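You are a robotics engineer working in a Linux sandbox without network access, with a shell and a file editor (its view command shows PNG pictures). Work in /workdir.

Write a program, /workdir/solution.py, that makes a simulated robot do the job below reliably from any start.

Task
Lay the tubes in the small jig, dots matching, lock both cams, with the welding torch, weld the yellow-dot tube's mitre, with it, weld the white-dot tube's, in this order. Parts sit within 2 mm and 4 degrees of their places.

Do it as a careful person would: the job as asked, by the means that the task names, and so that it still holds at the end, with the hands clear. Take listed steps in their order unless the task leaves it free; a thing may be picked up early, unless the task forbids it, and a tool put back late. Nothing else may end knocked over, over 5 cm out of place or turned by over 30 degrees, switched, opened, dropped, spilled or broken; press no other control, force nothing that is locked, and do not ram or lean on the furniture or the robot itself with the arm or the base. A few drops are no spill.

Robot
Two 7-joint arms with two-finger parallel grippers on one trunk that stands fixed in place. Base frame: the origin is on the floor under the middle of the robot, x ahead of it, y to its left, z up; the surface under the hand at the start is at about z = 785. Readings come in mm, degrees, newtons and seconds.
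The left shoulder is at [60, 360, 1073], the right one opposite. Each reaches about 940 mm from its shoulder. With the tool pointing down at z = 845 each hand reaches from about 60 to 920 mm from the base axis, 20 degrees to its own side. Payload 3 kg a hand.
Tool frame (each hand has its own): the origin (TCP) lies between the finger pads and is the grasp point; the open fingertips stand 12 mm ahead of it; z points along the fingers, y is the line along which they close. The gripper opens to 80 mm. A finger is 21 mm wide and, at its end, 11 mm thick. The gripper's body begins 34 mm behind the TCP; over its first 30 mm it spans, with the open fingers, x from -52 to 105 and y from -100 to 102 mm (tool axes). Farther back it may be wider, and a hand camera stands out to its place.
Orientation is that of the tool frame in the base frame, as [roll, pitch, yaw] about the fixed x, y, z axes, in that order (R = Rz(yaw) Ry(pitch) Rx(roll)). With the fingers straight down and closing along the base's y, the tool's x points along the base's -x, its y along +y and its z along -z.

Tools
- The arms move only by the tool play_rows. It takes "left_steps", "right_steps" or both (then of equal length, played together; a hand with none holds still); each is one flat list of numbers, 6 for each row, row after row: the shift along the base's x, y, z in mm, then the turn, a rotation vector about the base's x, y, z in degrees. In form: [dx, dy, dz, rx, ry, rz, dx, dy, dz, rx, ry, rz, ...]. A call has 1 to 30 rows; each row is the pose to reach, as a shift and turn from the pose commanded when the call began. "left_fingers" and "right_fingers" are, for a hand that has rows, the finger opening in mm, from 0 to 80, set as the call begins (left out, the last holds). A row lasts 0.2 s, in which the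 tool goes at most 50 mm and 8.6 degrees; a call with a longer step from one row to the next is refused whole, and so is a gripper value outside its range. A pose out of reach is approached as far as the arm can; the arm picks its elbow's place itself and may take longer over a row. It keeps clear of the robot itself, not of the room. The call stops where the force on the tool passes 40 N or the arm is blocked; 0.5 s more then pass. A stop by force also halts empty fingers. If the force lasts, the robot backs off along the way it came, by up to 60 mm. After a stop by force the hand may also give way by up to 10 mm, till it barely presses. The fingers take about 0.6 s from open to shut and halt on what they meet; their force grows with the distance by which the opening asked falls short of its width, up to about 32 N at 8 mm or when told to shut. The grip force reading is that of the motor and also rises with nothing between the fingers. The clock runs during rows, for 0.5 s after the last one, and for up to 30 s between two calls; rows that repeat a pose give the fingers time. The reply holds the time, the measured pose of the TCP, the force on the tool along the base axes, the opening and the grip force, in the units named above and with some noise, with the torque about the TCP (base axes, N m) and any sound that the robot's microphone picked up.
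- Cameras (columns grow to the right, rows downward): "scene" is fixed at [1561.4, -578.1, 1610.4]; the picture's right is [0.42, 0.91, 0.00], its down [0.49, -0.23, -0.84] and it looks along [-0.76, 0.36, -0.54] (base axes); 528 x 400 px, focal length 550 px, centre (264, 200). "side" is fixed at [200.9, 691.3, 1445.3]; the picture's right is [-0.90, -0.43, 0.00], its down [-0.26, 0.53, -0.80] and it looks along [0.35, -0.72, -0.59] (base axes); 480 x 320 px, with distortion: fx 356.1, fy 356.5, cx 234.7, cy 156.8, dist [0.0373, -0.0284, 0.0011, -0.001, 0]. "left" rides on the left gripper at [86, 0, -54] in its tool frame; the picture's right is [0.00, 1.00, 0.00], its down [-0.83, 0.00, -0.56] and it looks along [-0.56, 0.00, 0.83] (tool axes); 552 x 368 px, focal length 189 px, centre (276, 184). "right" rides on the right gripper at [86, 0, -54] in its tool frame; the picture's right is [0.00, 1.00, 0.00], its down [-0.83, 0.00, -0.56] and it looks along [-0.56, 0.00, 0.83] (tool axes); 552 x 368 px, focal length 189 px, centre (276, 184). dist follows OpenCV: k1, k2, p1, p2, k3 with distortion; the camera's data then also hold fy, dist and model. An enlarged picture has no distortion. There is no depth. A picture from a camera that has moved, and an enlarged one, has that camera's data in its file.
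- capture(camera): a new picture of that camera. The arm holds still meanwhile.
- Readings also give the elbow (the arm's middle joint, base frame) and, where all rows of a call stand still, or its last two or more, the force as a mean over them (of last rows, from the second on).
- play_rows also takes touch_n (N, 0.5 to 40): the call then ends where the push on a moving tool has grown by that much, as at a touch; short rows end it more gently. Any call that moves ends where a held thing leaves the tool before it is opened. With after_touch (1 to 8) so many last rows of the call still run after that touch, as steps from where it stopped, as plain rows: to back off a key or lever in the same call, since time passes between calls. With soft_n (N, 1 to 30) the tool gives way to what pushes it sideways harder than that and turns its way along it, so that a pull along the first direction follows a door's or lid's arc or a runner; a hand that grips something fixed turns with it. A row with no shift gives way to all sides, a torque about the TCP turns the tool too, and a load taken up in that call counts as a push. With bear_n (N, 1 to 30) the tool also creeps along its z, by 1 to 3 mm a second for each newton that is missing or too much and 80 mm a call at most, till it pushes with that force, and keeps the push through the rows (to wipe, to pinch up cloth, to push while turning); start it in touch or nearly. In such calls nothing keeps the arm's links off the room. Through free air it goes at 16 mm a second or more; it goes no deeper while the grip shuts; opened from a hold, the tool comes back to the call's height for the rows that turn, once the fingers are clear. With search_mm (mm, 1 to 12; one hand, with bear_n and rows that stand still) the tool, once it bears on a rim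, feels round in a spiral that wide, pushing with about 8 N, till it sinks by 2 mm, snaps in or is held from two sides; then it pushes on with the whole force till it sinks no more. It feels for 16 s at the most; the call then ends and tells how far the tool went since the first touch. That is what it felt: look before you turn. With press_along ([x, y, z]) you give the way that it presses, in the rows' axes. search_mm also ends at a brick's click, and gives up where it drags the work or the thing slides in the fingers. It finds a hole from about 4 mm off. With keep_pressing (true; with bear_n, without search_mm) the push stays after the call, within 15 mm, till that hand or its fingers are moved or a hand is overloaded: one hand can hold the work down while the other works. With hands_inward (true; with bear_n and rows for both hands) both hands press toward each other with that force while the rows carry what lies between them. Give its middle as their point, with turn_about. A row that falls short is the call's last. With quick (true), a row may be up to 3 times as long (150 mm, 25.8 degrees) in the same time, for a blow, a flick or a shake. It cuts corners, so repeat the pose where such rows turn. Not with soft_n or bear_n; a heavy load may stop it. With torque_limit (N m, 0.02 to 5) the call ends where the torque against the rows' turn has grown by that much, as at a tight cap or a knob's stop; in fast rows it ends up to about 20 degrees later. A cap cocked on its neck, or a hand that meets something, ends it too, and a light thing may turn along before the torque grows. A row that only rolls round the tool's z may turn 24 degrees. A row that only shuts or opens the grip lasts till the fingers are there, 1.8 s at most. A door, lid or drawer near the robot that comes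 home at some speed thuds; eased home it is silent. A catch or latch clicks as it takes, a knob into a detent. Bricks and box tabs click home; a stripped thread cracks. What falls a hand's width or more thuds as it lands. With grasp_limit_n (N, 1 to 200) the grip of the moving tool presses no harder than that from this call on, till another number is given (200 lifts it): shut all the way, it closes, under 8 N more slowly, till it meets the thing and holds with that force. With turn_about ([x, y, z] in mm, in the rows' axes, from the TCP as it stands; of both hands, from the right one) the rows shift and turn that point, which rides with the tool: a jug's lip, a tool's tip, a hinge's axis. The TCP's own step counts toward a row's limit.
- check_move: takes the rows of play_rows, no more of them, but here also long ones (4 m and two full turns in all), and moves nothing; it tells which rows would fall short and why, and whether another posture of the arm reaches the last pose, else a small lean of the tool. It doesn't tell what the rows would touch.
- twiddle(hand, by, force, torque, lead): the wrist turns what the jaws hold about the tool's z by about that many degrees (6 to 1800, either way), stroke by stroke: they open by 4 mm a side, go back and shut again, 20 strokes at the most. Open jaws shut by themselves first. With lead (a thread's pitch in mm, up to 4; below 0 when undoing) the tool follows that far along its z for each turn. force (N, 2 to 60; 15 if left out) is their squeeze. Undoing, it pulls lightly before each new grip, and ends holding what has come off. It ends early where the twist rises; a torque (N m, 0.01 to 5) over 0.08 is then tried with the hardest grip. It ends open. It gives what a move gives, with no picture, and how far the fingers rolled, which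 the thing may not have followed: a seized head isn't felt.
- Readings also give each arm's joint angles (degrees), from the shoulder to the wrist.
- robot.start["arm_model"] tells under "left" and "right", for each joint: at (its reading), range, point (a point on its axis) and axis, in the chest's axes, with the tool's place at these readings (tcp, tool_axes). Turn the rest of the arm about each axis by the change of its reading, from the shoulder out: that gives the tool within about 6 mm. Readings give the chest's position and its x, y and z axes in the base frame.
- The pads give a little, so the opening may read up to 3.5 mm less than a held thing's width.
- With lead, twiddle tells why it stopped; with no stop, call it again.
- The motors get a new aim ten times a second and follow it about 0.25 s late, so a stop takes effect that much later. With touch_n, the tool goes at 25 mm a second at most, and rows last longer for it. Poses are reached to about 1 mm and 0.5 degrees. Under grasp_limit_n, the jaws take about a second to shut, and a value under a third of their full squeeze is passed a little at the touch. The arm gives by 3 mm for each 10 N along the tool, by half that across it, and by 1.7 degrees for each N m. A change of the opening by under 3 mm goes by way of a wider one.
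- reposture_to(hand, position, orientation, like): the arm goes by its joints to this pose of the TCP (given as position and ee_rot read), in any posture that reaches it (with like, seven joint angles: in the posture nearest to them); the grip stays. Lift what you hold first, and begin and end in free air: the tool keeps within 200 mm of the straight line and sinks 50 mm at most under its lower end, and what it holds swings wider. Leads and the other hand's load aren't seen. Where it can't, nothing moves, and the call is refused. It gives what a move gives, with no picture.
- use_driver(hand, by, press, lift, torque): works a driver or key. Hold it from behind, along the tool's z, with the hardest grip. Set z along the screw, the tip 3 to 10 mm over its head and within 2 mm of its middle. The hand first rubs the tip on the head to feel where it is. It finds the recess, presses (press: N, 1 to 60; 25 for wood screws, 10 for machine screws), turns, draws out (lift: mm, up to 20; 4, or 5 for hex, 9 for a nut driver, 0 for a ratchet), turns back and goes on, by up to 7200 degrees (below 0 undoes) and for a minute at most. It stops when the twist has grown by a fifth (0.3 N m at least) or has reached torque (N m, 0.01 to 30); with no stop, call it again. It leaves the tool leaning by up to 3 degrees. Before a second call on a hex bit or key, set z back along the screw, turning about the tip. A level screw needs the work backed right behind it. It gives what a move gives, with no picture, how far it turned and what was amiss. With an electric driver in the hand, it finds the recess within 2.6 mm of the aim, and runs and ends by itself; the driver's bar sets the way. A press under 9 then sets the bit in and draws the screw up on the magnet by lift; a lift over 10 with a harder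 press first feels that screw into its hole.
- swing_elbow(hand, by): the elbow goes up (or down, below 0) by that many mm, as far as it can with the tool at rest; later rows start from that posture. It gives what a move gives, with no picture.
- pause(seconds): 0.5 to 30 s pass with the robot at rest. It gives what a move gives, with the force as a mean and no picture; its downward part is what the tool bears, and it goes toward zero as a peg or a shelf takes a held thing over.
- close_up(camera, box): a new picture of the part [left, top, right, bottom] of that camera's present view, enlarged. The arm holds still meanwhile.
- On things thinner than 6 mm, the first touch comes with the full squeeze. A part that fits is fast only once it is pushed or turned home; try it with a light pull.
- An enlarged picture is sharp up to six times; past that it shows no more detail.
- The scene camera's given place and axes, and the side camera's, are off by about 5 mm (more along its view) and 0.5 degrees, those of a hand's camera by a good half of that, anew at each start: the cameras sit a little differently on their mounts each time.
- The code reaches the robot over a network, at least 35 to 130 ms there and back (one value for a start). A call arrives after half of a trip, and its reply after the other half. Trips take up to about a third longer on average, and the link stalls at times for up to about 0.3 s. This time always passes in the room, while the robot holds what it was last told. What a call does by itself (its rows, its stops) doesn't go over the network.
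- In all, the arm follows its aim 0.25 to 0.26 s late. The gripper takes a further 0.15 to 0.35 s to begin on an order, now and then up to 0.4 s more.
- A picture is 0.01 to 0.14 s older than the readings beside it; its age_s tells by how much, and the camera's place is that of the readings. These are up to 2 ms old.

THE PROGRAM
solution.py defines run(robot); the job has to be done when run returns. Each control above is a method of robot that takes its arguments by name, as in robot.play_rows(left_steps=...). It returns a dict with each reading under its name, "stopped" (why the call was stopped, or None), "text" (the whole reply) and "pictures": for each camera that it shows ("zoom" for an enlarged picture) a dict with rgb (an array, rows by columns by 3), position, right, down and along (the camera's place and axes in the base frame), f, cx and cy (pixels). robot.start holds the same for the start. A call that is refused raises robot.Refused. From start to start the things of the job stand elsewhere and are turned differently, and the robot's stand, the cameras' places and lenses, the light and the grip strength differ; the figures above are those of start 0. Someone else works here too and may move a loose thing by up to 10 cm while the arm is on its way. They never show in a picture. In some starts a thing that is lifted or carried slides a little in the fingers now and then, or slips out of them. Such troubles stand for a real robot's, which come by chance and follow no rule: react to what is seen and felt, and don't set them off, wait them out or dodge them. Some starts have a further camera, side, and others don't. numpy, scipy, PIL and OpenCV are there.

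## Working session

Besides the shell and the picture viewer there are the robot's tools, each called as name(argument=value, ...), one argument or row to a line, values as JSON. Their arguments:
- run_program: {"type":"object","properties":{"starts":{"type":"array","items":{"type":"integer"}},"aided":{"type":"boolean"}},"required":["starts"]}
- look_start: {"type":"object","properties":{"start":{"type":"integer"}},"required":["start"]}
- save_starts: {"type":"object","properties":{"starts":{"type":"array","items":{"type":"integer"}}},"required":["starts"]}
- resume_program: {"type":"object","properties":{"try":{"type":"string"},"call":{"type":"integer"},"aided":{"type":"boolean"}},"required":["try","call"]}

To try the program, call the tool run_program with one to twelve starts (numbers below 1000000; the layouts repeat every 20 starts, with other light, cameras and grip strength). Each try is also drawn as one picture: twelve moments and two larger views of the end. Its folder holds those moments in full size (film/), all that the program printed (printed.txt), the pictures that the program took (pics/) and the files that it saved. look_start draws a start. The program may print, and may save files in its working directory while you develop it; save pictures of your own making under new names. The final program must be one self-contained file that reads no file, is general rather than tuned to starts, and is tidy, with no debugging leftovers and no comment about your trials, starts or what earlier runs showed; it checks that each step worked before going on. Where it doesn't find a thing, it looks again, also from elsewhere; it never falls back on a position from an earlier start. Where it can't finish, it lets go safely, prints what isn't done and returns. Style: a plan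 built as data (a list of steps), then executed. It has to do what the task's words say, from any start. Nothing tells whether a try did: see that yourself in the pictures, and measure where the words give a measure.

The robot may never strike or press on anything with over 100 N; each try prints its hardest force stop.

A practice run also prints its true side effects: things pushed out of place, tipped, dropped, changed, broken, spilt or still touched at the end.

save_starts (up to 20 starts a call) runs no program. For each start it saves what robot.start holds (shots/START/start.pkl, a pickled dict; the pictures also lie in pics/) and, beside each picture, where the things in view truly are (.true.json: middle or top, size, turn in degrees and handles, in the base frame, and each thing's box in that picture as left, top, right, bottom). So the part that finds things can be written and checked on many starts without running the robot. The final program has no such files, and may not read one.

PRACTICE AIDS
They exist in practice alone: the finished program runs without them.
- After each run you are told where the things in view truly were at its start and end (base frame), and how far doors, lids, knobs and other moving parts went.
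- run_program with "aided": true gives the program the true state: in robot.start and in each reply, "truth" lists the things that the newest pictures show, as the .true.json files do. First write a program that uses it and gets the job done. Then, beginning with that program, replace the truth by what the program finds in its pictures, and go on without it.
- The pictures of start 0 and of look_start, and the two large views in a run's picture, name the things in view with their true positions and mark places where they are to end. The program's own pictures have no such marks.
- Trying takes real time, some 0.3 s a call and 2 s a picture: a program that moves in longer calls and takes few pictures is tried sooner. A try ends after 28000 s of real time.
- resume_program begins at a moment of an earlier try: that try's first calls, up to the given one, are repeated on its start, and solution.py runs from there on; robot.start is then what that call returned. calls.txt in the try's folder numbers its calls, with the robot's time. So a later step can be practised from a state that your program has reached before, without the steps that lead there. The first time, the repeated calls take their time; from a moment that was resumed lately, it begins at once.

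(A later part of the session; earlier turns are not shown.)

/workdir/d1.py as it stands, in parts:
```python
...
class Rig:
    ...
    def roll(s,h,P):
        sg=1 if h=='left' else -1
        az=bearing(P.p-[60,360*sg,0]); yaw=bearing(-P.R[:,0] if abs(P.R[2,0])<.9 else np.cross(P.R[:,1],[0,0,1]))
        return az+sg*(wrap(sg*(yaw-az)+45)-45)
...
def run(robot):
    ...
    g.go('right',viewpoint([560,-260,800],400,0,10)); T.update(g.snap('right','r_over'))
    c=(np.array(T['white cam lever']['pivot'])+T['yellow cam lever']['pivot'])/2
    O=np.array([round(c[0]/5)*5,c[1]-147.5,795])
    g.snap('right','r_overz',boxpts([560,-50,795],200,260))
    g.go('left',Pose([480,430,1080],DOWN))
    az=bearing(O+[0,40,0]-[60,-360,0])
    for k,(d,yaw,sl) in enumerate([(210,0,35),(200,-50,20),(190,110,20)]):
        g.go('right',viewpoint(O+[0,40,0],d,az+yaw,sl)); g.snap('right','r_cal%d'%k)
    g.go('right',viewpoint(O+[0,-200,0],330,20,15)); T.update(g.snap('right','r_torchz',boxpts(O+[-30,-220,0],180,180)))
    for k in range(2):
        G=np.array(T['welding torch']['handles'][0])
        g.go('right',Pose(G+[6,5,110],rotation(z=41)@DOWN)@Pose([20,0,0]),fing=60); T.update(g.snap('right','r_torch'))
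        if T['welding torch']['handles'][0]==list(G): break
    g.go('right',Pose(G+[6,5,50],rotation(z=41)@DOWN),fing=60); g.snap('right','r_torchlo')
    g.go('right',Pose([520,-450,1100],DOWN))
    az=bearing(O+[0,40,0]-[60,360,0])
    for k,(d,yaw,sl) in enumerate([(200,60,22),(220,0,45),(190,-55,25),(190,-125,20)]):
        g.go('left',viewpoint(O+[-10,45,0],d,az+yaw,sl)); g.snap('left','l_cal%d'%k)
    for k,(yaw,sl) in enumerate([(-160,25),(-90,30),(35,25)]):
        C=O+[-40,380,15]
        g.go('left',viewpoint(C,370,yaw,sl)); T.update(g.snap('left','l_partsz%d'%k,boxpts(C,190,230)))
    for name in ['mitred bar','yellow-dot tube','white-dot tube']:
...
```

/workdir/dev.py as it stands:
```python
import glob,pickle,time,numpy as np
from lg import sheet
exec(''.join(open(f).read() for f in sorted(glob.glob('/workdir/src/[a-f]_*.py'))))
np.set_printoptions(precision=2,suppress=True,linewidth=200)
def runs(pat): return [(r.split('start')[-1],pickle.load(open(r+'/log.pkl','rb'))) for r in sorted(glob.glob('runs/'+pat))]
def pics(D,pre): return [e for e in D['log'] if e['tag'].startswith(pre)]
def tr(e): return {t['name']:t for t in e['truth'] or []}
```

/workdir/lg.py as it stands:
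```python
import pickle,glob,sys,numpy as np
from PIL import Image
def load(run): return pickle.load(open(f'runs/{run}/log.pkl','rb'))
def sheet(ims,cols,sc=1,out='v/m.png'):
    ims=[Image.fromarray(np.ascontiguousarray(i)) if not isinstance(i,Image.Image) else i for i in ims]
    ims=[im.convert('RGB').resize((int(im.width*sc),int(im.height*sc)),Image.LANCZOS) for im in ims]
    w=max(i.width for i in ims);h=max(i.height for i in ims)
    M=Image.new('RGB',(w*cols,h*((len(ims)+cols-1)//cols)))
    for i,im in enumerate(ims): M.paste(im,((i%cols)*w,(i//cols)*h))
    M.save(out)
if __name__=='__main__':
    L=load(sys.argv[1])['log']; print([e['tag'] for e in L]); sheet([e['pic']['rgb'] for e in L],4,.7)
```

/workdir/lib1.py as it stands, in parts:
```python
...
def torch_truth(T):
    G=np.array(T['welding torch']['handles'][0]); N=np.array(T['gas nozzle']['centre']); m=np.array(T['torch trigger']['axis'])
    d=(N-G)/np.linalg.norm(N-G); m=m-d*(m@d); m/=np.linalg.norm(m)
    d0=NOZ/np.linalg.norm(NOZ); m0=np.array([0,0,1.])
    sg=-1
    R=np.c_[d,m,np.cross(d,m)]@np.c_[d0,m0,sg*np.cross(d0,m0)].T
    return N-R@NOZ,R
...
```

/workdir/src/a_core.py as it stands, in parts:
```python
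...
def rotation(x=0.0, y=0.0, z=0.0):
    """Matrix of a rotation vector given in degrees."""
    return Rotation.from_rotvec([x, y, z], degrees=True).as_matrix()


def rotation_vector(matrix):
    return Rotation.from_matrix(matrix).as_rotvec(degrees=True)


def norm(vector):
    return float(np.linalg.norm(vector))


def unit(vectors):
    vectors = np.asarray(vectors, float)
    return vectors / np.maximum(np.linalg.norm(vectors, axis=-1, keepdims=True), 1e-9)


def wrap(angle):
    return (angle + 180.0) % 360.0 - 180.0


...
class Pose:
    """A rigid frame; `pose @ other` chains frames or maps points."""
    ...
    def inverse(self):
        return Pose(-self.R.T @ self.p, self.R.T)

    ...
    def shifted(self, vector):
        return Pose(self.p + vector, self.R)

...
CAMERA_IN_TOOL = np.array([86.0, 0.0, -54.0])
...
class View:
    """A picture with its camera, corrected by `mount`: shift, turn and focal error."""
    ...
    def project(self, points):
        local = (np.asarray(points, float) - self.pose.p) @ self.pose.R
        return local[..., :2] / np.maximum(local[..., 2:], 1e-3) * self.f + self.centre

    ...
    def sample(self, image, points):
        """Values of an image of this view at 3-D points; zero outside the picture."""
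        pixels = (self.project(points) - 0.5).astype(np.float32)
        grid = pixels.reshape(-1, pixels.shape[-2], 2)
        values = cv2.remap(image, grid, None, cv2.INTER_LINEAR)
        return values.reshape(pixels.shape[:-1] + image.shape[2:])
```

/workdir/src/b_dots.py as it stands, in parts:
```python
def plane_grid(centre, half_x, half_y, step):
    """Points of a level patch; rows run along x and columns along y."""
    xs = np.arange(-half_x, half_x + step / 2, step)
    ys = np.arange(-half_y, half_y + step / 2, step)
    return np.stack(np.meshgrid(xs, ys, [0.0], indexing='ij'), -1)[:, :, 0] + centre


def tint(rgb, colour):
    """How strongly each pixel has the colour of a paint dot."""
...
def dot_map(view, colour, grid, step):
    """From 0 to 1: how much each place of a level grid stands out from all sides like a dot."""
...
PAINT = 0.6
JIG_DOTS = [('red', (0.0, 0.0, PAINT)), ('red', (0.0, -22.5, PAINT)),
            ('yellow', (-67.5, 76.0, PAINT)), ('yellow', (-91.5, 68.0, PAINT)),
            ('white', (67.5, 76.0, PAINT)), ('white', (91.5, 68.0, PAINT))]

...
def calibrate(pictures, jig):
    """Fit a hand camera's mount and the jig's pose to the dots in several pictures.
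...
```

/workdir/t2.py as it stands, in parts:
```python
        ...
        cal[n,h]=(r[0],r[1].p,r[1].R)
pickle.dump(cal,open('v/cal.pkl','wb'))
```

```bash
cd /workdir; cat > t3.py <<'EOF'
from dev import *
cal=pickle.load(open('v/cal.pkl','rb'))
S=[]
for n,D in runs('021_*'):
    for h in 'rl':
        P=[e['pic'] for e in pics(D,h+'_cal')]; m,p,R=cal[n,h]
        calibrate(P,Pose(p,R)); S.append((n,h,P,DBG['s'],np.r_[m,p,Pose(p,R).yaw],D['O']))
        E=DBG['fun'][:-8].reshape(-1,2)*.25
        if n in('29','14'): print(n,h,[ (i,np.round(np.sqrt((E[[s[0]==i for s in DBG['s']]]**2).mean()),2),P[i].get('age_s')) for i in range(len(P))])
pickle.dump(S,open('v/sight.pkl','wb'))
places=[p for c,p in JIG_DOTS]
def res(y):
    out=[]
    for n,h,P,s,x,O in S:
        def f(x):
            V=[View(q,x[:7]) for q in P]; J=Pose(x[7:10],rotation(z=x[10]))
            return np.concatenate([(V[i].project(J@(np.array(pl)+y.reshape(6,3)[places.index(pl)]))-px)/.25 for i,pl,px in s]+[x[:7]/[3,3,4,.4,.4,.4,.5],[(x[9]-795)/2]])
        r=f(x); Jm=np.array([(f(x+1e-3*e)-r)/1e-3 for e in np.eye(11)]).T
        out.append(r-Jm@np.linalg.lstsq(Jm,r,rcond=None)[0])
    return np.concatenate(out+[y/3])
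y=np.zeros(18); r=res(y); Jm=np.array([(res(y+.05*e)-r)/.05 for e in np.eye(18)]).T
y=-np.linalg.lstsq(Jm,r,rcond=None)[0]; print(np.array(places)+y.reshape(6,3)); print(r.std(),res(y).std())
EOF
python3 t3.py
```

```text
14 r [(0, np.float64(0.14), 0.096), (1, np.float64(0.15), 0.077), (2, np.float64(0.14), 0.079)]
14 l [(0, np.float64(0.24), 0.083), (1, np.float64(0.29), 0.09), (2, np.float64(0.2), 0.106), (3, np.float64(0.17), 0.079)]
29 r [(0, np.float64(0.19), 0.13), (1, np.float64(0.41), 0.119), (2, np.float64(0.17), 0.108)]
29 l [(0, np.float64(0.27), 0.129), (1, np.float64(0.38), 0.12), (2, np.float64(0.2), 0.11), (3, np.float64(0.36), 0.108)]
[[ -0.17   0.21   0.78]
 [ -0.16 -22.45   0.79]
 [-68.02  76.31   0.78]
 [-91.68  68.26   0.79]
 [ 67.88  76.15   0.8 ]
 [ 91.6   68.08   0.85]]
0.6641356245351544 0.44320101664295586
```

```bash
cd /workdir; cat > t4.py <<'EOF'
from dev import *
for n,D in runs('021_*'):
    if n in('29','14','10'):
        print(n,[round(norm(Pose(*e['tool'])@CAMERA_IN_TOOL-e['pic']['position']),1) for e in D['log']])
        print(np.array([Pose(*e['tool']).inverse@e['pic']['position'] for e in D['log']]).mean(0))
EOF
python3 t4.py; grep -h miss runs/021_start29/log.txt | cut -c1-100; grep -h '!' runs/021_*/log.txt | cut -c1-200
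```

```text
10 [1.1, 1.4, 1.2, 1.4, 1.0, 1.2, 1.8, 0.9, 1.1, 1.0, 0.5, 0.6, 0.4, 0.9, 0.9, 0.9, 0.8, 0.8, 0.7, 0.9, 0.9]
[ 86.21   0.24 -54.66]
14 [1.5, 1.6, 1.5, 1.5, 1.5, 1.6, 1.3, 1.3, 0.7, 1.4, 1.1, 0.7, 0.7, 0.8, 1.2, 0.8, 1.0, 1.0, 0.8, 1.0, 0.6]
[ 86.21   0.09 -54.74]
29 [0.8, 0.8, 1.7, 1.1, 1.4, 1.2, 1.0, 1.1, 1.5, 1.0, 0.8, 0.9, 0.8, 1.4, 1.1, 1.2, 1.0, 1.0, 0.8, 1.0, 1.0]
[ 86.09   0.09 -54.81]
right miss [0.9 0.2] [12.2, -2.0, -1.5, 111.0, 1.5, 79.8, 10.4]
left miss [1.1 0. ] [-2.5, -21.8, -6.5, 140.1, -2.7, 61.6, -7.3]
right miss [0.6 0.3] [20.5, 21.7, 6.9, 115.0, -4.7, 27.7, 3.2]
right miss [0.9 0.3] [28.5, 33.3, -2.7, 92.1, 0.6, 54.0, 48.5]
right miss [0.7 0.3] [6.2, 34.2, 26.6, 96.5, -16.9, 53.9, -98.6]
right miss [0.8 0.4] [0.8, 13.1, 6.7, 103.2, -2.5, 67.6, -11.2]
right miss [0.7 0.5] [-1.9, 22.2, 8.1, 113.1, -4.8, 45.3, -32.2]
right miss [1.3 0.1] [-0.5, 30.5, 7.6, 110.2, -6.0, 39.6, -30.3]
right miss [1.5 0.5] [-10.3, -14.7, -0.8, 130.5, 0.1, 63.9, -11.0]
left miss [1.4 0.1] [25.3, 39.5, 10.9, 82.8, -11.3, 57.4, 65.7]
left miss [2.8 0.2] [12.2, 22.8, 20.5, 119.3, -24.9, 14.2, 18.4]
left miss [1.  0.3] [5.4, 45.0, 37.1, 84.9, -24.6, 55.7, -42.5]
left miss [0.7 0.2] [-0.3, 48.2, 47.7, 85.5, -36.9, 63.6, -104.1]
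left miss [1.3 0.2] [-43.6, 26.7, 58.2, 90.6, -19.6, 80.3, -143.1]
left miss [0.9 0.3] [-57.8, 4.7, 53.5, 111.9, 8.0, 66.5, -97.6]
left miss [0.5 0.2] [-67.0, -29.3, 71.1, 122.9, 26.8, 64.8, 26.7]
left miss [0.6 0.1] [-111.7, -33.3, 124.2, 117.6, 37.0, 48.8, -9.1]
left miss [0.9 0.1] [-120.2, -42.0, 132.3, 111.7, 43.3, 46.2, -12.6]
left miss [1.2 0.2] [-115.7, -36.9, 126.0, 111.8, 38.6, 51.2, -9.9]
left miss [0.7 0.5] [-113.2, -25.0, 120.9, 128.6, 32.7, 42.4, -26.2]
left miss [1.2 0.2] [-122.6, -35.7, 130.8, 122.3, 42.2, 40.9, -31.5]
left miss [1.1 0.2] [-116.8, -28.9, 123.3, 123.0, 34.2, 45.7, -26.4]
left miss [0.9 0.4] [-121.0, -27.6, 117.0, 128.4, 36.5, 44.1, -20.7]
left miss [0.6 0.2] [-131.6, -37.8, 127.8, 121.8, 45.5, 42.8, -26.0]
left miss [1.4 0.1] [-125.8, -31.0, 120.1, 122.8, 37.5, 47.1, -21.2]
```

```bash
cd /workdir; sed -i "s/(0.0, -22.5, PAINT)/(0.0, -22.6, PAINT)/; s/(-67.5, 76.0, PAINT)/(-67.9, 76.0, PAINT)/; s/(67.5, 76.0, PAINT)/(67.9, 76.0, PAINT)/; s/91.5, 68.0/91.6, 68.0/g" src/b_dots.py; grep -n PAINT src/b_dots.py; cat > t5.py <<'EOF'
from dev import *
ims=[]
for n,D in runs('021_*')[::2]:
    ims+=[e['pic']['rgb'] for e in pics(D,'l_partsz')]+[pics(D,'hi_w')[-1]['pic']['rgb'],pics(D,'lo_w')[0]['pic']['rgb']]
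sheet(ims,5,.56)
EOF
python3 t5.py
```

```text
68:PAINT = 0.6
69:JIG_DOTS = [('red', (0.0, 0.0, PAINT)), ('red', (0.0, -22.6, PAINT)),
70:            ('yellow', (-67.9, 76.0, PAINT)), ('yellow', (-91.6, 68.0, PAINT)),
71:            ('white', (67.9, 76.0, PAINT)), ('white', (91.6, 68.0, PAINT))]
```

View /workdir/v/m.png

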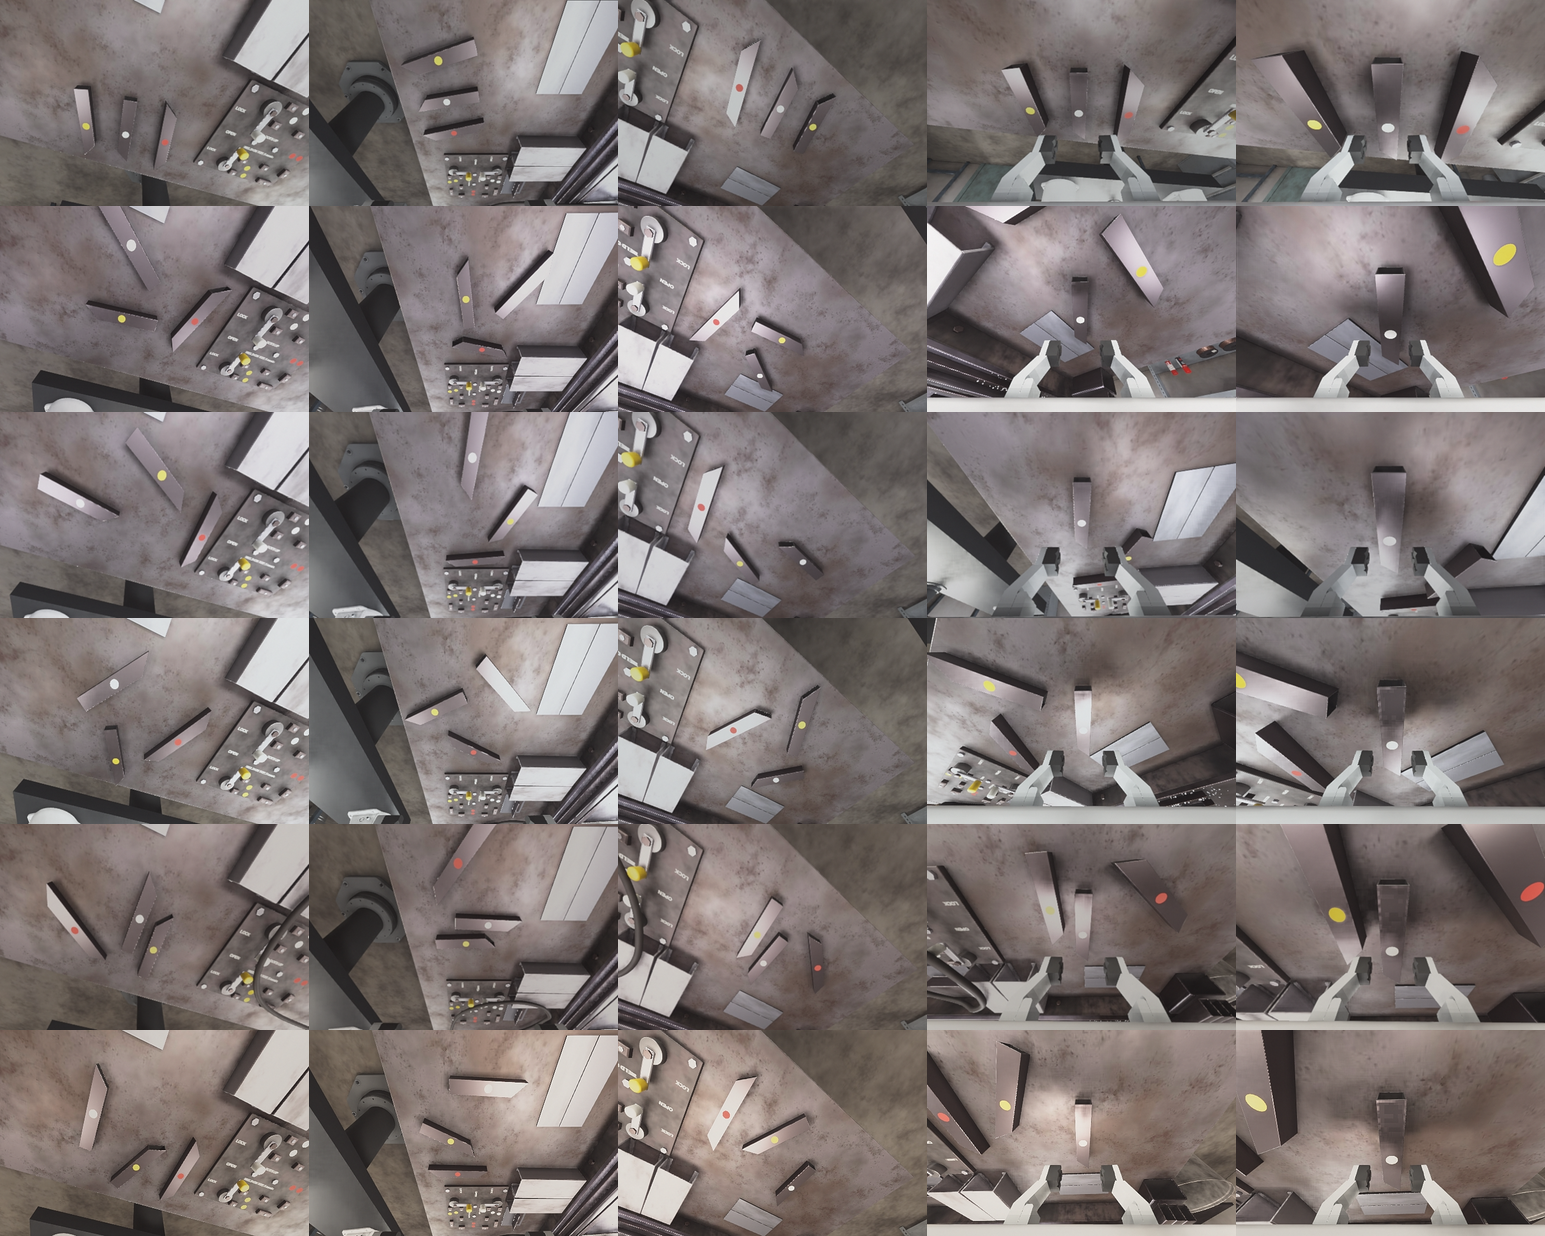

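```bash
cd /workdir; cat > src/c_shapes.py <<'EOF'


# ---------------------------------------------------------------- shapes and their outlines

class Prism:
    """A convex outline, listed anticlockwise, raised to a height; the origin is its middle."""

    def __init__(self, corners, height, dot=False):
        corners = np.array(corners, float)
        spans = np.roll(corners, -1, 0) - corners
        sides = np.c_[unit(spans[:, ::-1] * [1, -1]), np.zeros(len(spans))]
        up = np.array([0.0, 0.0, 1.0])
        edges = []
        for i, (corner, span) in enumerate(zip(corners, spans)):
            start, span = np.r_[corner, height / 2], np.r_[span, 0.0]
            edges += [(start, span, sides[i], up), (start - height * up, span, sides[i], -up),
                      (start, -height * up, sides[i], sides[i - 1])]
        rows = []
        for start, span, face, other in edges:
            count = int(min(norm(span) / 2.5, 24))
            rows += [(start + span * (k + 1) / (count + 1), unit(span), face, other) for k in range(count)]
        for angle in range(0, 360, 15) if dot else ():
            spoke, tangent, _ = rotation(z=angle).T
            rows.append((DOT_RADIUS * spoke + (height / 2 + PAINT) * up, tangent, up, up))
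        self.points, self.tangents, self.faces, self.others = np.moveaxis(np.array(rows), 1, 0)

    def outline(self, eye):
        """Points and directions of the edges that show from `eye`."""
        sight = unit(eye - self.points)
        shown = np.maximum((sight * self.faces).sum(1), (sight * self.others).sum(1)) > 0.05
        return self.points[shown], self.tangents[shown]


class Edges:
    """The edges in a view, for telling how well a shape at some pose lies on them."""

    def __init__(self, view, blur):
        self.view = view
        shade = cv2.GaussianBlur(np.log(view.rgb.astype(np.float32) + 25), (0, 0), blur)
        gx, gy = (cv2.Sobel(shade, -1, *order, scale=blur / 8) for order in ((1, 0), (0, 1)))
        self.tensor = np.dstack([(gx * gx).mean(2), (gx * gy).mean(2), (gy * gy).mean(2)])

    def strengths(self, points, tangents):
        """From 0 to 1: how clear an edge runs through each point in the given direction."""
        tx, ty = np.moveaxis(unit(self.view.project(points + tangents) - self.view.project(points)), -1, 0)
        xx, xy, yy = np.moveaxis(self.view.sample(self.tensor, points), -1, 0)
        along = xx * tx * tx + 2 * xy * tx * ty + yy * ty * ty
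        across = np.sqrt(np.maximum(xx + yy - 5 * along, 0))
        return across / (across + 0.04)

    def match(self, shape, pose):
        points, tangents = shape.outline(pose.inverse @ self.view.pose.p)
        return float(self.strengths(pose @ points, tangents @ pose.R.T).mean())


def match(edges, shape, pose):
    return float(np.mean([one.match(shape, pose) for one in edges]))


def climb(score, pose, moves, rounds=3):
    """Improve a pose by small moves (shift and turn in its own frame), halved in each round."""
    best = score(pose)
    for halvings in range(rounds):
        scaled = np.vstack([moves, -np.array(moves)]) / 2 ** halvings
        steps = [Pose(move[:3], rotation(*move[3:])) for move in scaled]
        for _ in range(12):
            before = best
            for step in steps:
                value = score(pose @ step)
                if value > best:
                    best, pose = value, pose @ step
            if best == before:
                break
    return pose, best
EOF
cat > src/d_parts.py <<'EOF'


# ---------------------------------------------------------------- the three parts

SECTION = 25.0
LEVEL_MOVES = [(1, 0, 0, 0, 0, 0), (0, 1, 0, 0, 0, 0), (0, 0, 0, 0, 0, 1)]


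class Part:
    """A mitred square tube: x runs along it, z out of its dotted face; `seat` is in the jig's frame."""

    def __init__(self, name, colour, corners, seat):
        self.name, self.colour, self.seat = name, colour, seat
        self.shape = Prism(corners, SECTION, dot=True)


BAR = Part('red-dot bar', 'red', [(-80, -12.5), (80, -12.5), (55, 12.5), (-55, 12.5)],
           Pose([0, 0, 12.5]))
YELLOW = Part('yellow-dot tube', 'yellow', [(-70, -12.5), (70, -12.5), (45, 12.5), (-70, 12.5)],
              Pose([-67.5, 57.5, 12.5], rotation(z=-90)))
WHITE = Part('white-dot tube', 'white', [(-70, -12.5), (45, -12.5), (70, 12.5), (-70, 12.5)],
             Pose([67.5, 57.5, 12.5], rotation(z=-90)))
DOT_IN_PART = np.array([0.0, 0.0, SECTION / 2 + PAINT])


def peaks(strength, count, spacing):
    """Indices of the highest separate peaks of a map."""
    tops = np.argwhere((strength == cv2.dilate(strength, np.ones((spacing, spacing)))) & (strength > 0))
    return sorted(map(tuple, tops), key=lambda index: -strength[index])[:count]


def search_part(views, part, centre, half_x, half_y):
    """Pose and match of a part that lies on the table with its dot up."""
    step = 2.0
    grid = plane_grid([centre[0], centre[1], TABLE_Z + SECTION + PAINT], half_x, half_y, step)
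    dots = cv2.GaussianBlur(sum(dot_map(view, part.colour, grid, step) for view in views), (0, 0), 1.5)
    edges = [Edges(view, 1.2) for view in views]
    found = []
    for index in peaks(dots, 4, 9):
        turns = [Pose(grid[index] - DOT_IN_PART, rotation(z=yaw)) for yaw in range(0, 360, 3)]
        rough = max(turns, key=lambda pose: match(edges, part.shape, pose))
        for pose in (rough, rough @ Pose(R=rotation(z=180))):
            found.append(climb(lambda pose: match(edges, part.shape, pose), pose, LEVEL_MOVES))
    DBG['found']=found
    return max(found, key=lambda item: item[1], default=(None, 0.0))
EOF
cat > t6.py <<'EOF'
from dev import *
cal=pickle.load(open('v/cal.pkl','rb'))
NM={'mitred bar':BAR,'yellow-dot tube':YELLOW,'white-dot tube':WHITE}
for n,D in runs('021_*'):
    m=cal[n,'l'][0]; E=pics(D,'l_partsz'); V=[View(e['pic'],m) for e in E]; T={}
    for e in E: T.update(tr(e))
    for nm,part in NM.items():
        t=time.time(); pose,s=search_part(V,part,D['O']+[-20,370,0],200,260)
        sc=sorted([round(f[1],2) for f in DBG['found']])[::-1]
        print(n,nm[0],(pose.p-T[nm]['centre'])[:2],round(wrap(pose.yaw-T[nm]['yaw']-(90 if part is BAR else 0)),1),sc[:4],[round(Edges(v,1.2).match(part.shape,pose),2) for v in V],round(time.time()-t,1))
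EOF
python3 t6.py
```

```text
10 m [-0.16 -0.84] 0.8 [0.6, 0.4, 0.22, 0.2] [0.51, 0.58, 0.7] 1.1
10 y [0.11 0.12] 0.7 [0.61, 0.46, 0.45, 0.43] [0.59, 0.6, 0.63] 1.2
10 w [ 0.  -0.5] 0.0 [0.62, 0.43, 0.2, 0.19] [0.54, 0.65, 0.66] 1.3
11 m [ 0.58 -1.19] 1.0 [0.69, 0.47, 0.24, 0.21] [0.69, 0.69, 0.69] 1.3
11 y [ 0.52 -1.35] 0.2 [0.59, 0.49, 0.48, 0.48] [0.54, 0.63, 0.62] 1.1
11 w [ 1.21 -0.86] 0.5 [0.57, 0.41, 0.21, 0.21] [0.53, 0.57, 0.61] 1.1
12 m [ 2.3  -1.35] 1.0 [0.65, 0.44, 0.21, 0.19] [0.68, 0.63, 0.65] 1.5
12 y [ 0.87 -1.4 ] 0.0 [0.6, 0.49, 0.48, 0.46] [0.59, 0.6, 0.59] 1.3
12 w [0.56 0.89] 1.0 [0.55, 0.42, 0.22, 0.21] [0.51, 0.56, 0.59] 1.0
13 m [0.32 0.45] -0.8 [0.65, 0.42, 0.22, 0.2] [0.65, 0.63, 0.69] 1.2
13 y [0.55 0.05] 0.5 [0.67, 0.49, 0.47, 0.44] [0.65, 0.7, 0.66] 1.2
13 w [-0.17 -0.19] -0.5 [0.6, 0.45, 0.21, 0.18] [0.58, 0.62, 0.59] 1.2
14 m [-0.24 -0.63] -0.5 [0.67, 0.43, 0.21, 0.19] [0.7, 0.69, 0.6] 1.6
14 y [-0.12 -0.17] 0.2 [0.64, 0.49, 0.46, 0.46] [0.64, 0.66, 0.61] 1.4
14 w [-0.99 -0.34] 0.5 [0.6, 0.45, 0.22, 0.21] [0.65, 0.59, 0.57] 1.2
21 m [ 0.24 -0.01] 0.2 [0.71, 0.47, 0.22, 0.2] [0.71, 0.7, 0.71] 1.2
21 y [0.01 0.66] 1.0 [0.66, 0.52, 0.49, 0.48] [0.66, 0.65, 0.66] 1.2
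21 w [0.33 0.28] 0.5 [0.62, 0.43, 0.2, 0.2] [0.63, 0.66, 0.58] 1.2
22 m [-0.43 -1.25] 0.0 [0.63, 0.4, 0.21, 0.19] [0.66, 0.54, 0.69] 1.2
22 y [-0.79 -0.95] 0.8 [0.58, 0.48, 0.42, 0.4] [0.55, 0.61, 0.58] 1.2
22 w [-1.2   0.02] 0.5 [0.56, 0.42, 0.21, 0.2] [0.55, 0.51, 0.61] 1.0
23 m [ 0.21 -0.42] 0.0 [0.67, 0.41, 0.22, 0.2] [0.64, 0.64, 0.75] 1.1
23 y [ 0.25 -0.53] 0.7 [0.68, 0.53, 0.5, 0.49] [0.68, 0.69, 0.67] 1.1
23 w [-1.09 -0.24] 0.0 [0.65, 0.49, 0.26, 0.19] [0.69, 0.64, 0.63] 1.0
24 m [-0.53 -0.17] 0.5 [0.54, 0.37, 0.26, 0.25] [0.68, 0.44, 0.51] 1.1
24 y [-0.05 -0.5 ] 0.0 [0.6, 0.48, 0.47, 0.45] [0.55, 0.64, 0.61] 1.0
24 w [-0.28 -1.46] -0.0 [0.61, 0.47, 0.22, 0.19] [0.55, 0.69, 0.59] 1.0
27 m [ 0.17 -0.73] 0.0 [0.7, 0.42, 0.23, 0.2] [0.72, 0.64, 0.75] 1.1
27 y [ 0.31 -0.04] 0.2 [0.66, 0.49, 0.45, 0.45] [0.62, 0.7, 0.67] 1.3
27 w [ 0.49 -0.58] 0.5 [0.58, 0.48, 0.2, 0.19] [0.65, 0.51, 0.59] 1.2
28 m [-0.55 -0.48] 0.0 [0.65, 0.38, 0.22, 0.21] [0.7, 0.6, 0.64] 1.1
28 y [-0.32 -0.72] 0.5 [0.65, 0.48, 0.46, 0.42] [0.66, 0.64, 0.66] 1.1
28 w [-0.54  0.72] -0.0 [0.64, 0.45, 0.2, 0.19] [0.66, 0.61, 0.64] 1.0
29 m [-0.5  1. ] 0.2 [0.57, 0.35, 0.3, 0.27] [0.57, 0.59, 0.56] 1.4
29 y [0.91 0.67] 0.5 [0.56, 0.41, 0.41, 0.38] [0.6, 0.62, 0.45] 1.3
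29 w [-1.18  0.11] -1.0 [0.5, 0.4, 0.26, 0.22] [0.42, 0.58, 0.5] 1.4
```

```bash
cd /workdir; cat > t7.py <<'EOF'
from dev import *
import lib1
cal=pickle.load(open('v/cal.pkl','rb'))
ims=[];acc=[]
for n,D in runs('021_*'):
    m=cal[n,'r'][0]; T={}
    for e in D['log']:
        if e['hand']=='right': T.update(tr(e))
    G,R=lib1.torch_truth(T); P=Pose(G,R); print(n,G,round(P.yaw,1),R[2])
    grid=P@plane_grid([-70,20,0],200,70,1/3.5).transpose(1,0,2)
    o=[View(e['pic'],m) for e in D['log'] if e['tag'] in('r_torchz','r_torch','r_torchlo')]
    o=[v.sample(v.rgb,grid) for v in o]; acc.append(o)
def mark(im):
    im=im.astype(np.uint8).copy()
    for a in range(-260,130,20):
        x=int((a+270)*3.5); cv2.line(im,(x,0),(x,8),(0,255,0)); cv2.putText(im,str(a),(x-12,22),0,.4,(0,255,0))
    for t in range(-40,90,10):
        y=int((t+50)*3.5); cv2.line(im,(0,y),(8,y),(0,255,0)); cv2.putText(im,str(t),(10,y+4),0,.4,(0,255,0))
    return im
sheet([mark(np.mean([a[0] for a in acc],0)),mark(acc[1][0]),mark(np.mean([a[1] for a in acc],0))],1)
EOF
python3 t7.py
```

```text
10 [ 655.02 -243.98  804.  ] 44.2 [ 0.   -0.06  1.  ]
11 [ 504.42 -356.8   802.99] 41.7 [-0.   -0.05  1.  ]
12 [ 523.24 -309.9   803.98] 37.8 [ 0.   -0.08  1.  ]
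13 [ 561.02 -227.27  803.97] 40.3 [ 0.   -0.06  1.  ]
14 [ 555.21 -396.14  803.98] 43.3 [ 0.   -0.06  1.  ]
21 [ 466.63 -364.45  803.98] 38.0 [ 0.   -0.13  0.99]
22 [ 529.46 -356.63  803.99] 36.8 [ 0.   -0.07  1.  ]
23 [ 672.33 -350.79  803.98] 37.4 [ 0.   -0.07  1.  ]
24 [ 678.69 -296.33  803.99] 35.1 [ 0.   -0.07  1.  ]
27 [ 556.62 -346.53  803.99] 42.3 [ 0.   -0.06  1.  ]
28 [ 570.42 -328.73  803.98] 39.0 [ 0.   -0.06  1.  ]
29 [ 676.61 -291.43  803.99] 35.7 [ 0.   -0.07  1.  ]
```

View /workdir/v/m.png

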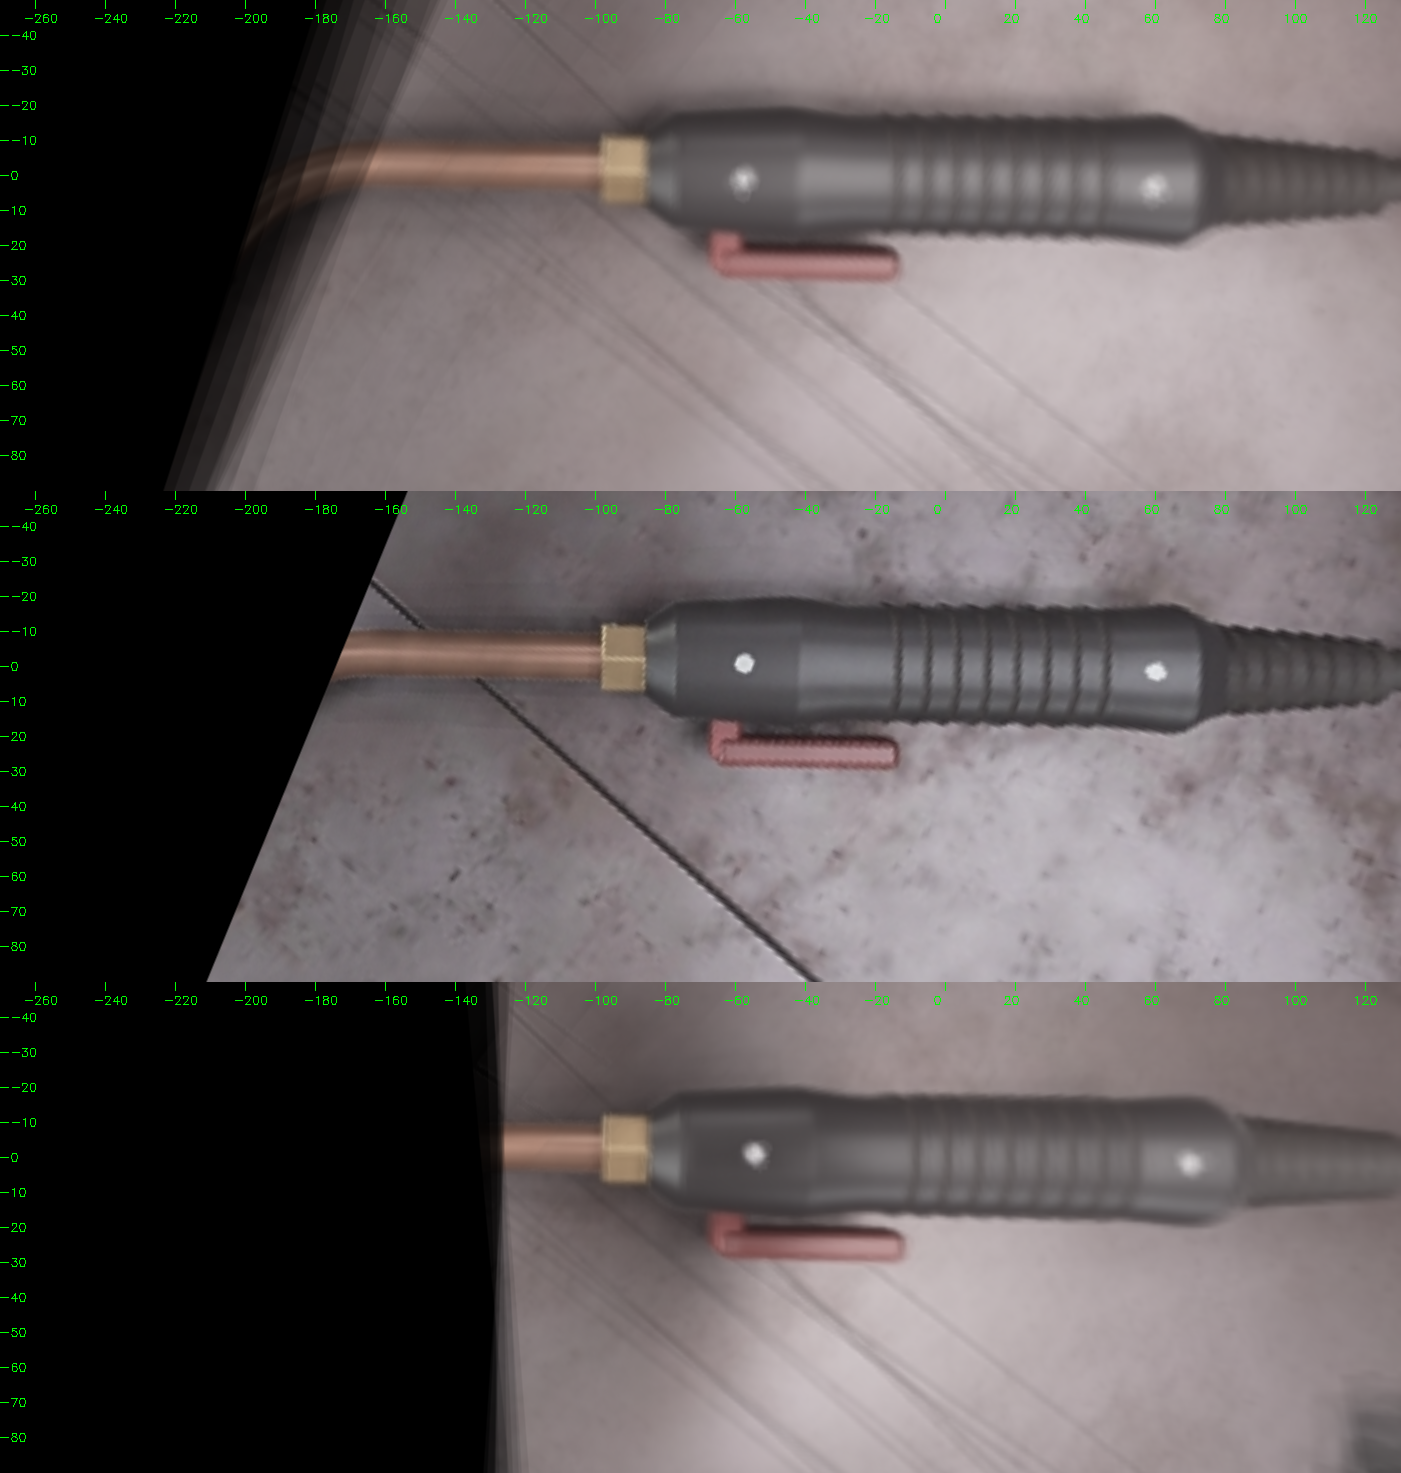

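```bash
cd /workdir; cat > t7.py <<'EOF'
from dev import *
import lib1
cal=pickle.load(open('v/cal.pkl','rb'))
acc=[];K=5
def mark(im):
    im=im.astype(np.uint8).copy()
    for a in range(-270,-60,10):
        x=int((a+280)*K); cv2.line(im,(x,0),(x,8),(0,255,0)); cv2.putText(im,str(a),(x-16,22),0,.35,(0,255,0))
        for t in range(-10,100,10): cv2.circle(im,(x,int((t+20)*K)),1,(0,255,0))
    for t in range(-10,100,10):
        y=int((t+20)*K); cv2.putText(im,str(t),(10,y+4),0,.4,(0,255,0))
    return im
for n,D in runs('021_*')+runs('020_*'):
    T={}
    for e in D['log']:
        if e['hand']=='right': T.update(tr(e))
    G,R=lib1.torch_truth(T); P=Pose(G,R@rotation(z=1.2))
    if (n,'r') in cal: m=cal[n,'r'][0]; v=View(pics(D,'r_over')[0]['pic'],m)
    else:
        j=calibrate([e['pic'] for e in pics(D,'r_cal')],Pose(D['O'])); v=View(pics(D,'r_overz')[0]['pic'],j[0])
    grid=P@plane_grid([-170,40,0],110,60,1/K).transpose(1,0,2)
    acc.append(v.sample(v.rgb,grid))
sheet([mark(np.mean(acc[:12],0)),mark(acc[12])],1)
EOF
python3 t7.py
```

```text
(no output)
```

View /workdir/v/m.png

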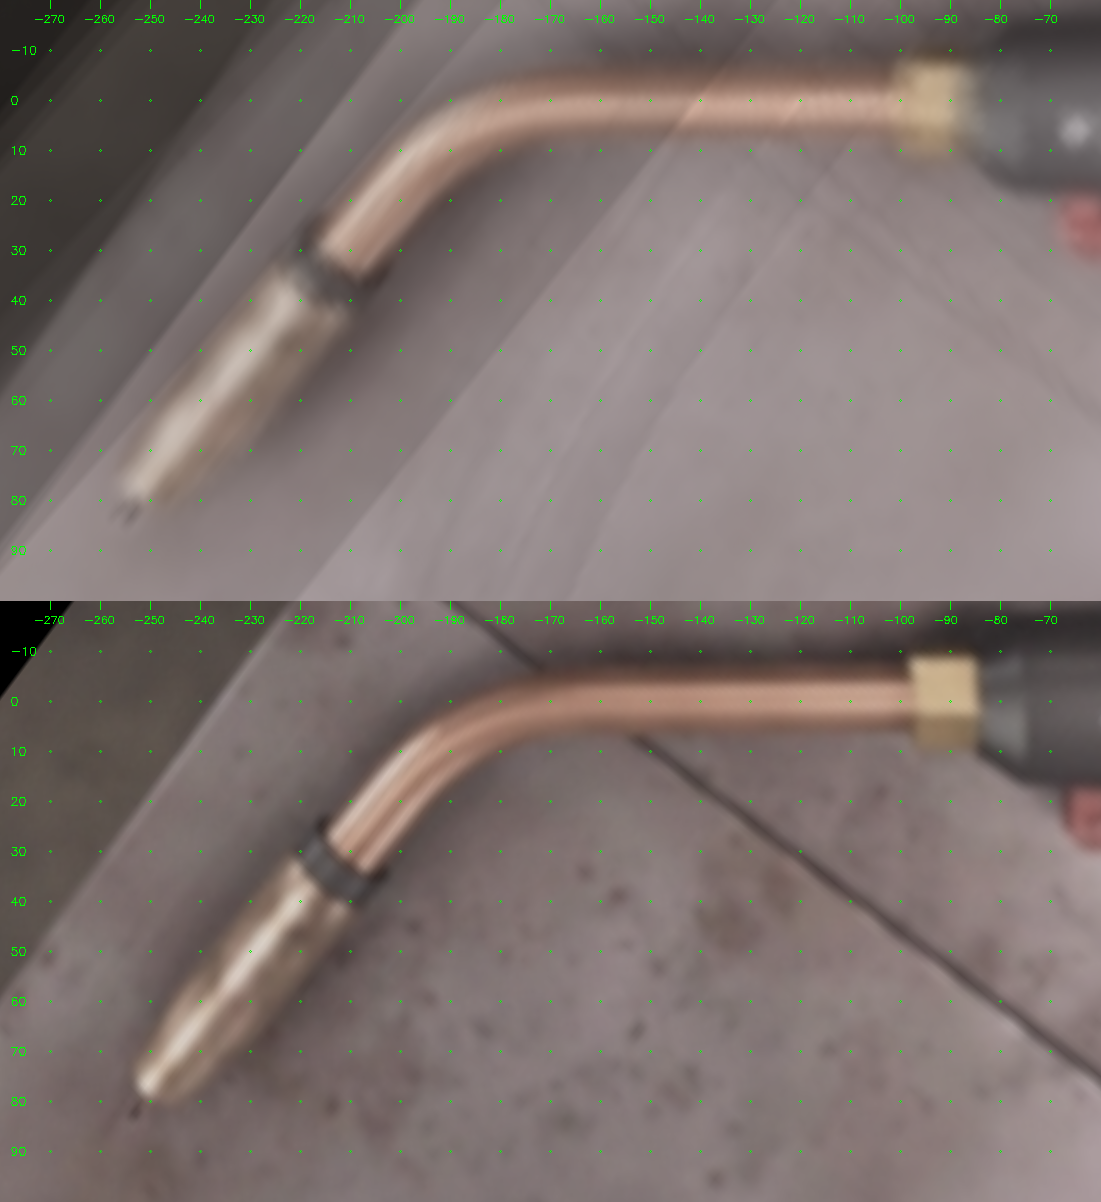

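```bash
cd /workdir; cat > src/e_torch.py <<'EOF'


# ---------------------------------------------------------------- the torch

class Rods:
    """Round bodies, each a chain of (x, y, radius) in the plane z = 0, with rims that show as edges."""

    def __init__(self, chains, rims=(), spacing=3.0):
        rows = []
        for chain in chains:
            for start, end in zip(np.array(chain[:-1]), np.array(chain[1:])):
                length = norm(end[:2] - start[:2])
                count = max(1, round(length / spacing))
                rows += [np.r_[start + (end - start) * (k + 0.5) / count, (end - start) / length]
                         for k in range(count)]
        x, y, self.radii, dx, dy, self.tapers = np.array(rows).T
        self.centres, self.axes = np.c_[x, y, 0 * x], np.c_[dx, dy, 0 * x]
        rows = []
        for (x, y, radius), facing in rims:
            axis = np.r_[facing, 0.0]
            for angle in range(0, 360, 20):
                spoke = rotation(*(unit(axis) * angle))[:, 2]
                rows.append(([x, y, 0] + radius * spoke, np.cross(unit(axis), spoke), spoke, axis))
        self.rims = np.moveaxis(np.array(rows), 1, 0)

    def outline(self, eye):
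        """Points and directions of the silhouette and the rims as they show from `eye`."""
        sight = eye - self.centres
        side = np.cross(self.axes, sight)
        offside = np.linalg.norm(side, axis=1, keepdims=True)
        toward = np.cross(side, self.axes) / offside
        lean = np.clip((self.radii + self.tapers * (sight * self.axes).sum(1))[:, None] / offside, -1, 1)
        normals = [lean * toward + sign * np.sqrt(1 - lean ** 2) * side / offside for sign in (1, -1)]
        points, tangents, spokes, ends = self.rims
        sight = unit(eye - points)
        shown = np.maximum((sight * spokes).sum(1), (sight * ends).sum(1)) > 0.1
        return (np.vstack([self.centres + n * self.radii[:, None] for n in normals] + [points[shown]]),
                np.vstack([self.axes + n * self.tapers[:, None] for n in normals] + [tangents[shown]]))


# The torch's frame: the origin is the handle's middle, x points to the cable, y to the trigger.
BEND = 50.0
NOZZLE_AXIS = rotation(z=-BEND) @ [-1.0, 0.0, 0.0]
WIRE_TIP = np.array([-251.5, 81.0, 0.0])
HANDLE_RADIUS = 17.5


def on_nozzle(behind_tip, radius):
    return (*(WIRE_TIP - behind_tip * NOZZLE_AXIS)[:2], radius)


HANDLE_RODS = [[(-85, 0, 10.5), (-76, 0, 16), (-45, 0, 18), (-25, 0, 16.3), (45, 0, 16.6), (62, 0, 18)],
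               [(-62, 26, 4.3), (-16, 26, 4.3)], [(-97, 0, 9.3), (-85, 0, 9.3)]]
HANDLE_RIMS = [((-97, 0, 9.3), (-1, 0)), ((-85, 0, 9.5), (1e-3, 0)), ((-14, 26, 3.5), (1, 0))]
NECK_ROD = ([(-98, 0, 6.8)]
            + [(-166 - 38 * np.sin(a), 38 - 38 * np.cos(a), 6.8) for a in np.radians(np.arange(0, 51, 10))]
            + [on_nozzle(65, 6.8)])
NOZZLE_ROD = [on_nozzle(58, 9.5), on_nozzle(22, 9.5), on_nozzle(6, 7)]
NOZZLE_RIMS = [(on_nozzle(6, 7), NOZZLE_AXIS[:2])]
HANDLE = Rods(HANDLE_RODS, HANDLE_RIMS)
TORCH = Rods(HANDLE_RODS + [NECK_ROD, NOZZLE_ROD], HANDLE_RIMS + NOZZLE_RIMS)
NOZZLE = Rods([NOZZLE_ROD], NOZZLE_RIMS, spacing=1.5)
TRIGGER_MIDDLE = np.array([-40.0, 25.0, 0.0])


def search_torch(views, centre, half_x, half_y):
    """Pose and match of the torch lying on the table, found by way of its red trigger."""
    step = 2.0
    grid = plane_grid([centre[0], centre[1], TABLE_Z + HANDLE_RADIUS], half_x, half_y, step)
    red = sum(tint(view.sample(view.rgb, grid), 'red') for view in views)
    red = np.maximum(cv2.GaussianBlur(red, (0, 0), 1) - cv2.GaussianBlur(red, (0, 0), 6) - 8, 0)
    coarse, fine = ([Edges(view, blur) for view in views] for blur in (2.5, 1.2))
    found = []
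    for index in peaks(cv2.GaussianBlur(red, (0, 0), 6), 8, 15):
        turns = [Pose(grid[index], rotation(z=yaw)) @ Pose(-TRIGGER_MIDDLE) for yaw in range(0, 360, 3)]
        pose = max(turns, key=lambda pose: match(coarse, TORCH, pose))
        pose, _ = climb(lambda pose: match(coarse, TORCH, pose), pose, 4 * np.array(LEVEL_MOVES))
        found.append(climb(lambda pose: match(fine, TORCH, pose), pose, LEVEL_MOVES + [(0, 0, 0, 2, 0, 0)]))
    DBG['found']=found
    return max(found, key=lambda item: item[1], default=(None, 0.0))
EOF
cat >> dev.py <<'EOF'
def torch_true(T):
    import lib1
    G,R=lib1.torch_truth(T); return Pose(G,R@rotation(z=1.2))
def draw(view,shape,pose,k=1,col=(0,255,0),im=None):
    im=cv2.resize(view.rgb,None,fx=k,fy=k,interpolation=cv2.INTER_CUBIC) if im is None else im
    p,t=shape.outline(pose.inverse@view.pose.p)
    for u in view.project(pose@p)*k:
        if abs(u).max()<5000: cv2.circle(im,(int(u[0]),int(u[1])),0 if k<2 else 1,col,-1)
    return im
def diff(P,Q): D=Q.inverse@P; return np.r_[D.p,rotation_vector(D.R)]
EOF
cat > t8.py <<'EOF'
from dev import *
cal=pickle.load(open('v/cal.pkl','rb')); ims=[]
for n,D in runs('021_*'):
    m=cal[n,'r'][0]; T={}
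    for e in D['log']:
        if e['hand']=='right': T.update(tr(e))
    P=torch_true(T); t=time.time()
    V=[View(pics(D,'r_over')[0]['pic'],m)]
    pose,s=search_torch(V,D['O']+[0,-220,0],200,220)
    print(n,diff(pose,P),sorted([round(f[1],2) for f in DBG['found']])[::-1][:3],round(time.time()-t,1),end=' | ')
    v=View(pics(D,'r_torchlo')[0]['pic'],m); e=[Edges(v,1.5)]
    p2,s=climb(lambda p:match(e,HANDLE,p),pose,LEVEL_MOVES); print(diff(p2,P),round(s,2),round(match(e,HANDLE,pose.shifted([0,50,0])),2))
    if len(ims)<4: ims+=[draw(V[0],TORCH,pose,2)[:500,200:900],draw(v,HANDLE,p2,2)[:500,200:900]]
sheet(ims,2)
EOF
python3 t8.py
```

```text
Traceback (most recent call last):
  File "/workdir/t8.py", line 10, in <module>
    print(n,diff(pose,P),sorted([round(f[1],2) for f in DBG['found']])[::-1][:3],round(time.time()-t,1),end=' | ')
            ~~~~^^^^^^^^
  File "/workdir/dev.py", line 17, in diff
    def diff(P,Q): D=Q.inverse@P; return np.r_[D.p,rotation_vector(D.R)]
                                                   ~~~~~~~~~~~~~~~^^^^^
  File "<string>", line 15, in rotation_vector
  File "scipy/spatial/transform/_rotation.pyx", line 1143, in scipy.spatial.transform._rotation.Rotation.from_matrix
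ValueError: Non-positive determinant (left-handed or null coordinate frame) in rotation matrix 0: [[-1.   -0.07  0.  ]
 [-0.07  1.   -0.07]
 [-0.    0.07  1.  ]].
```

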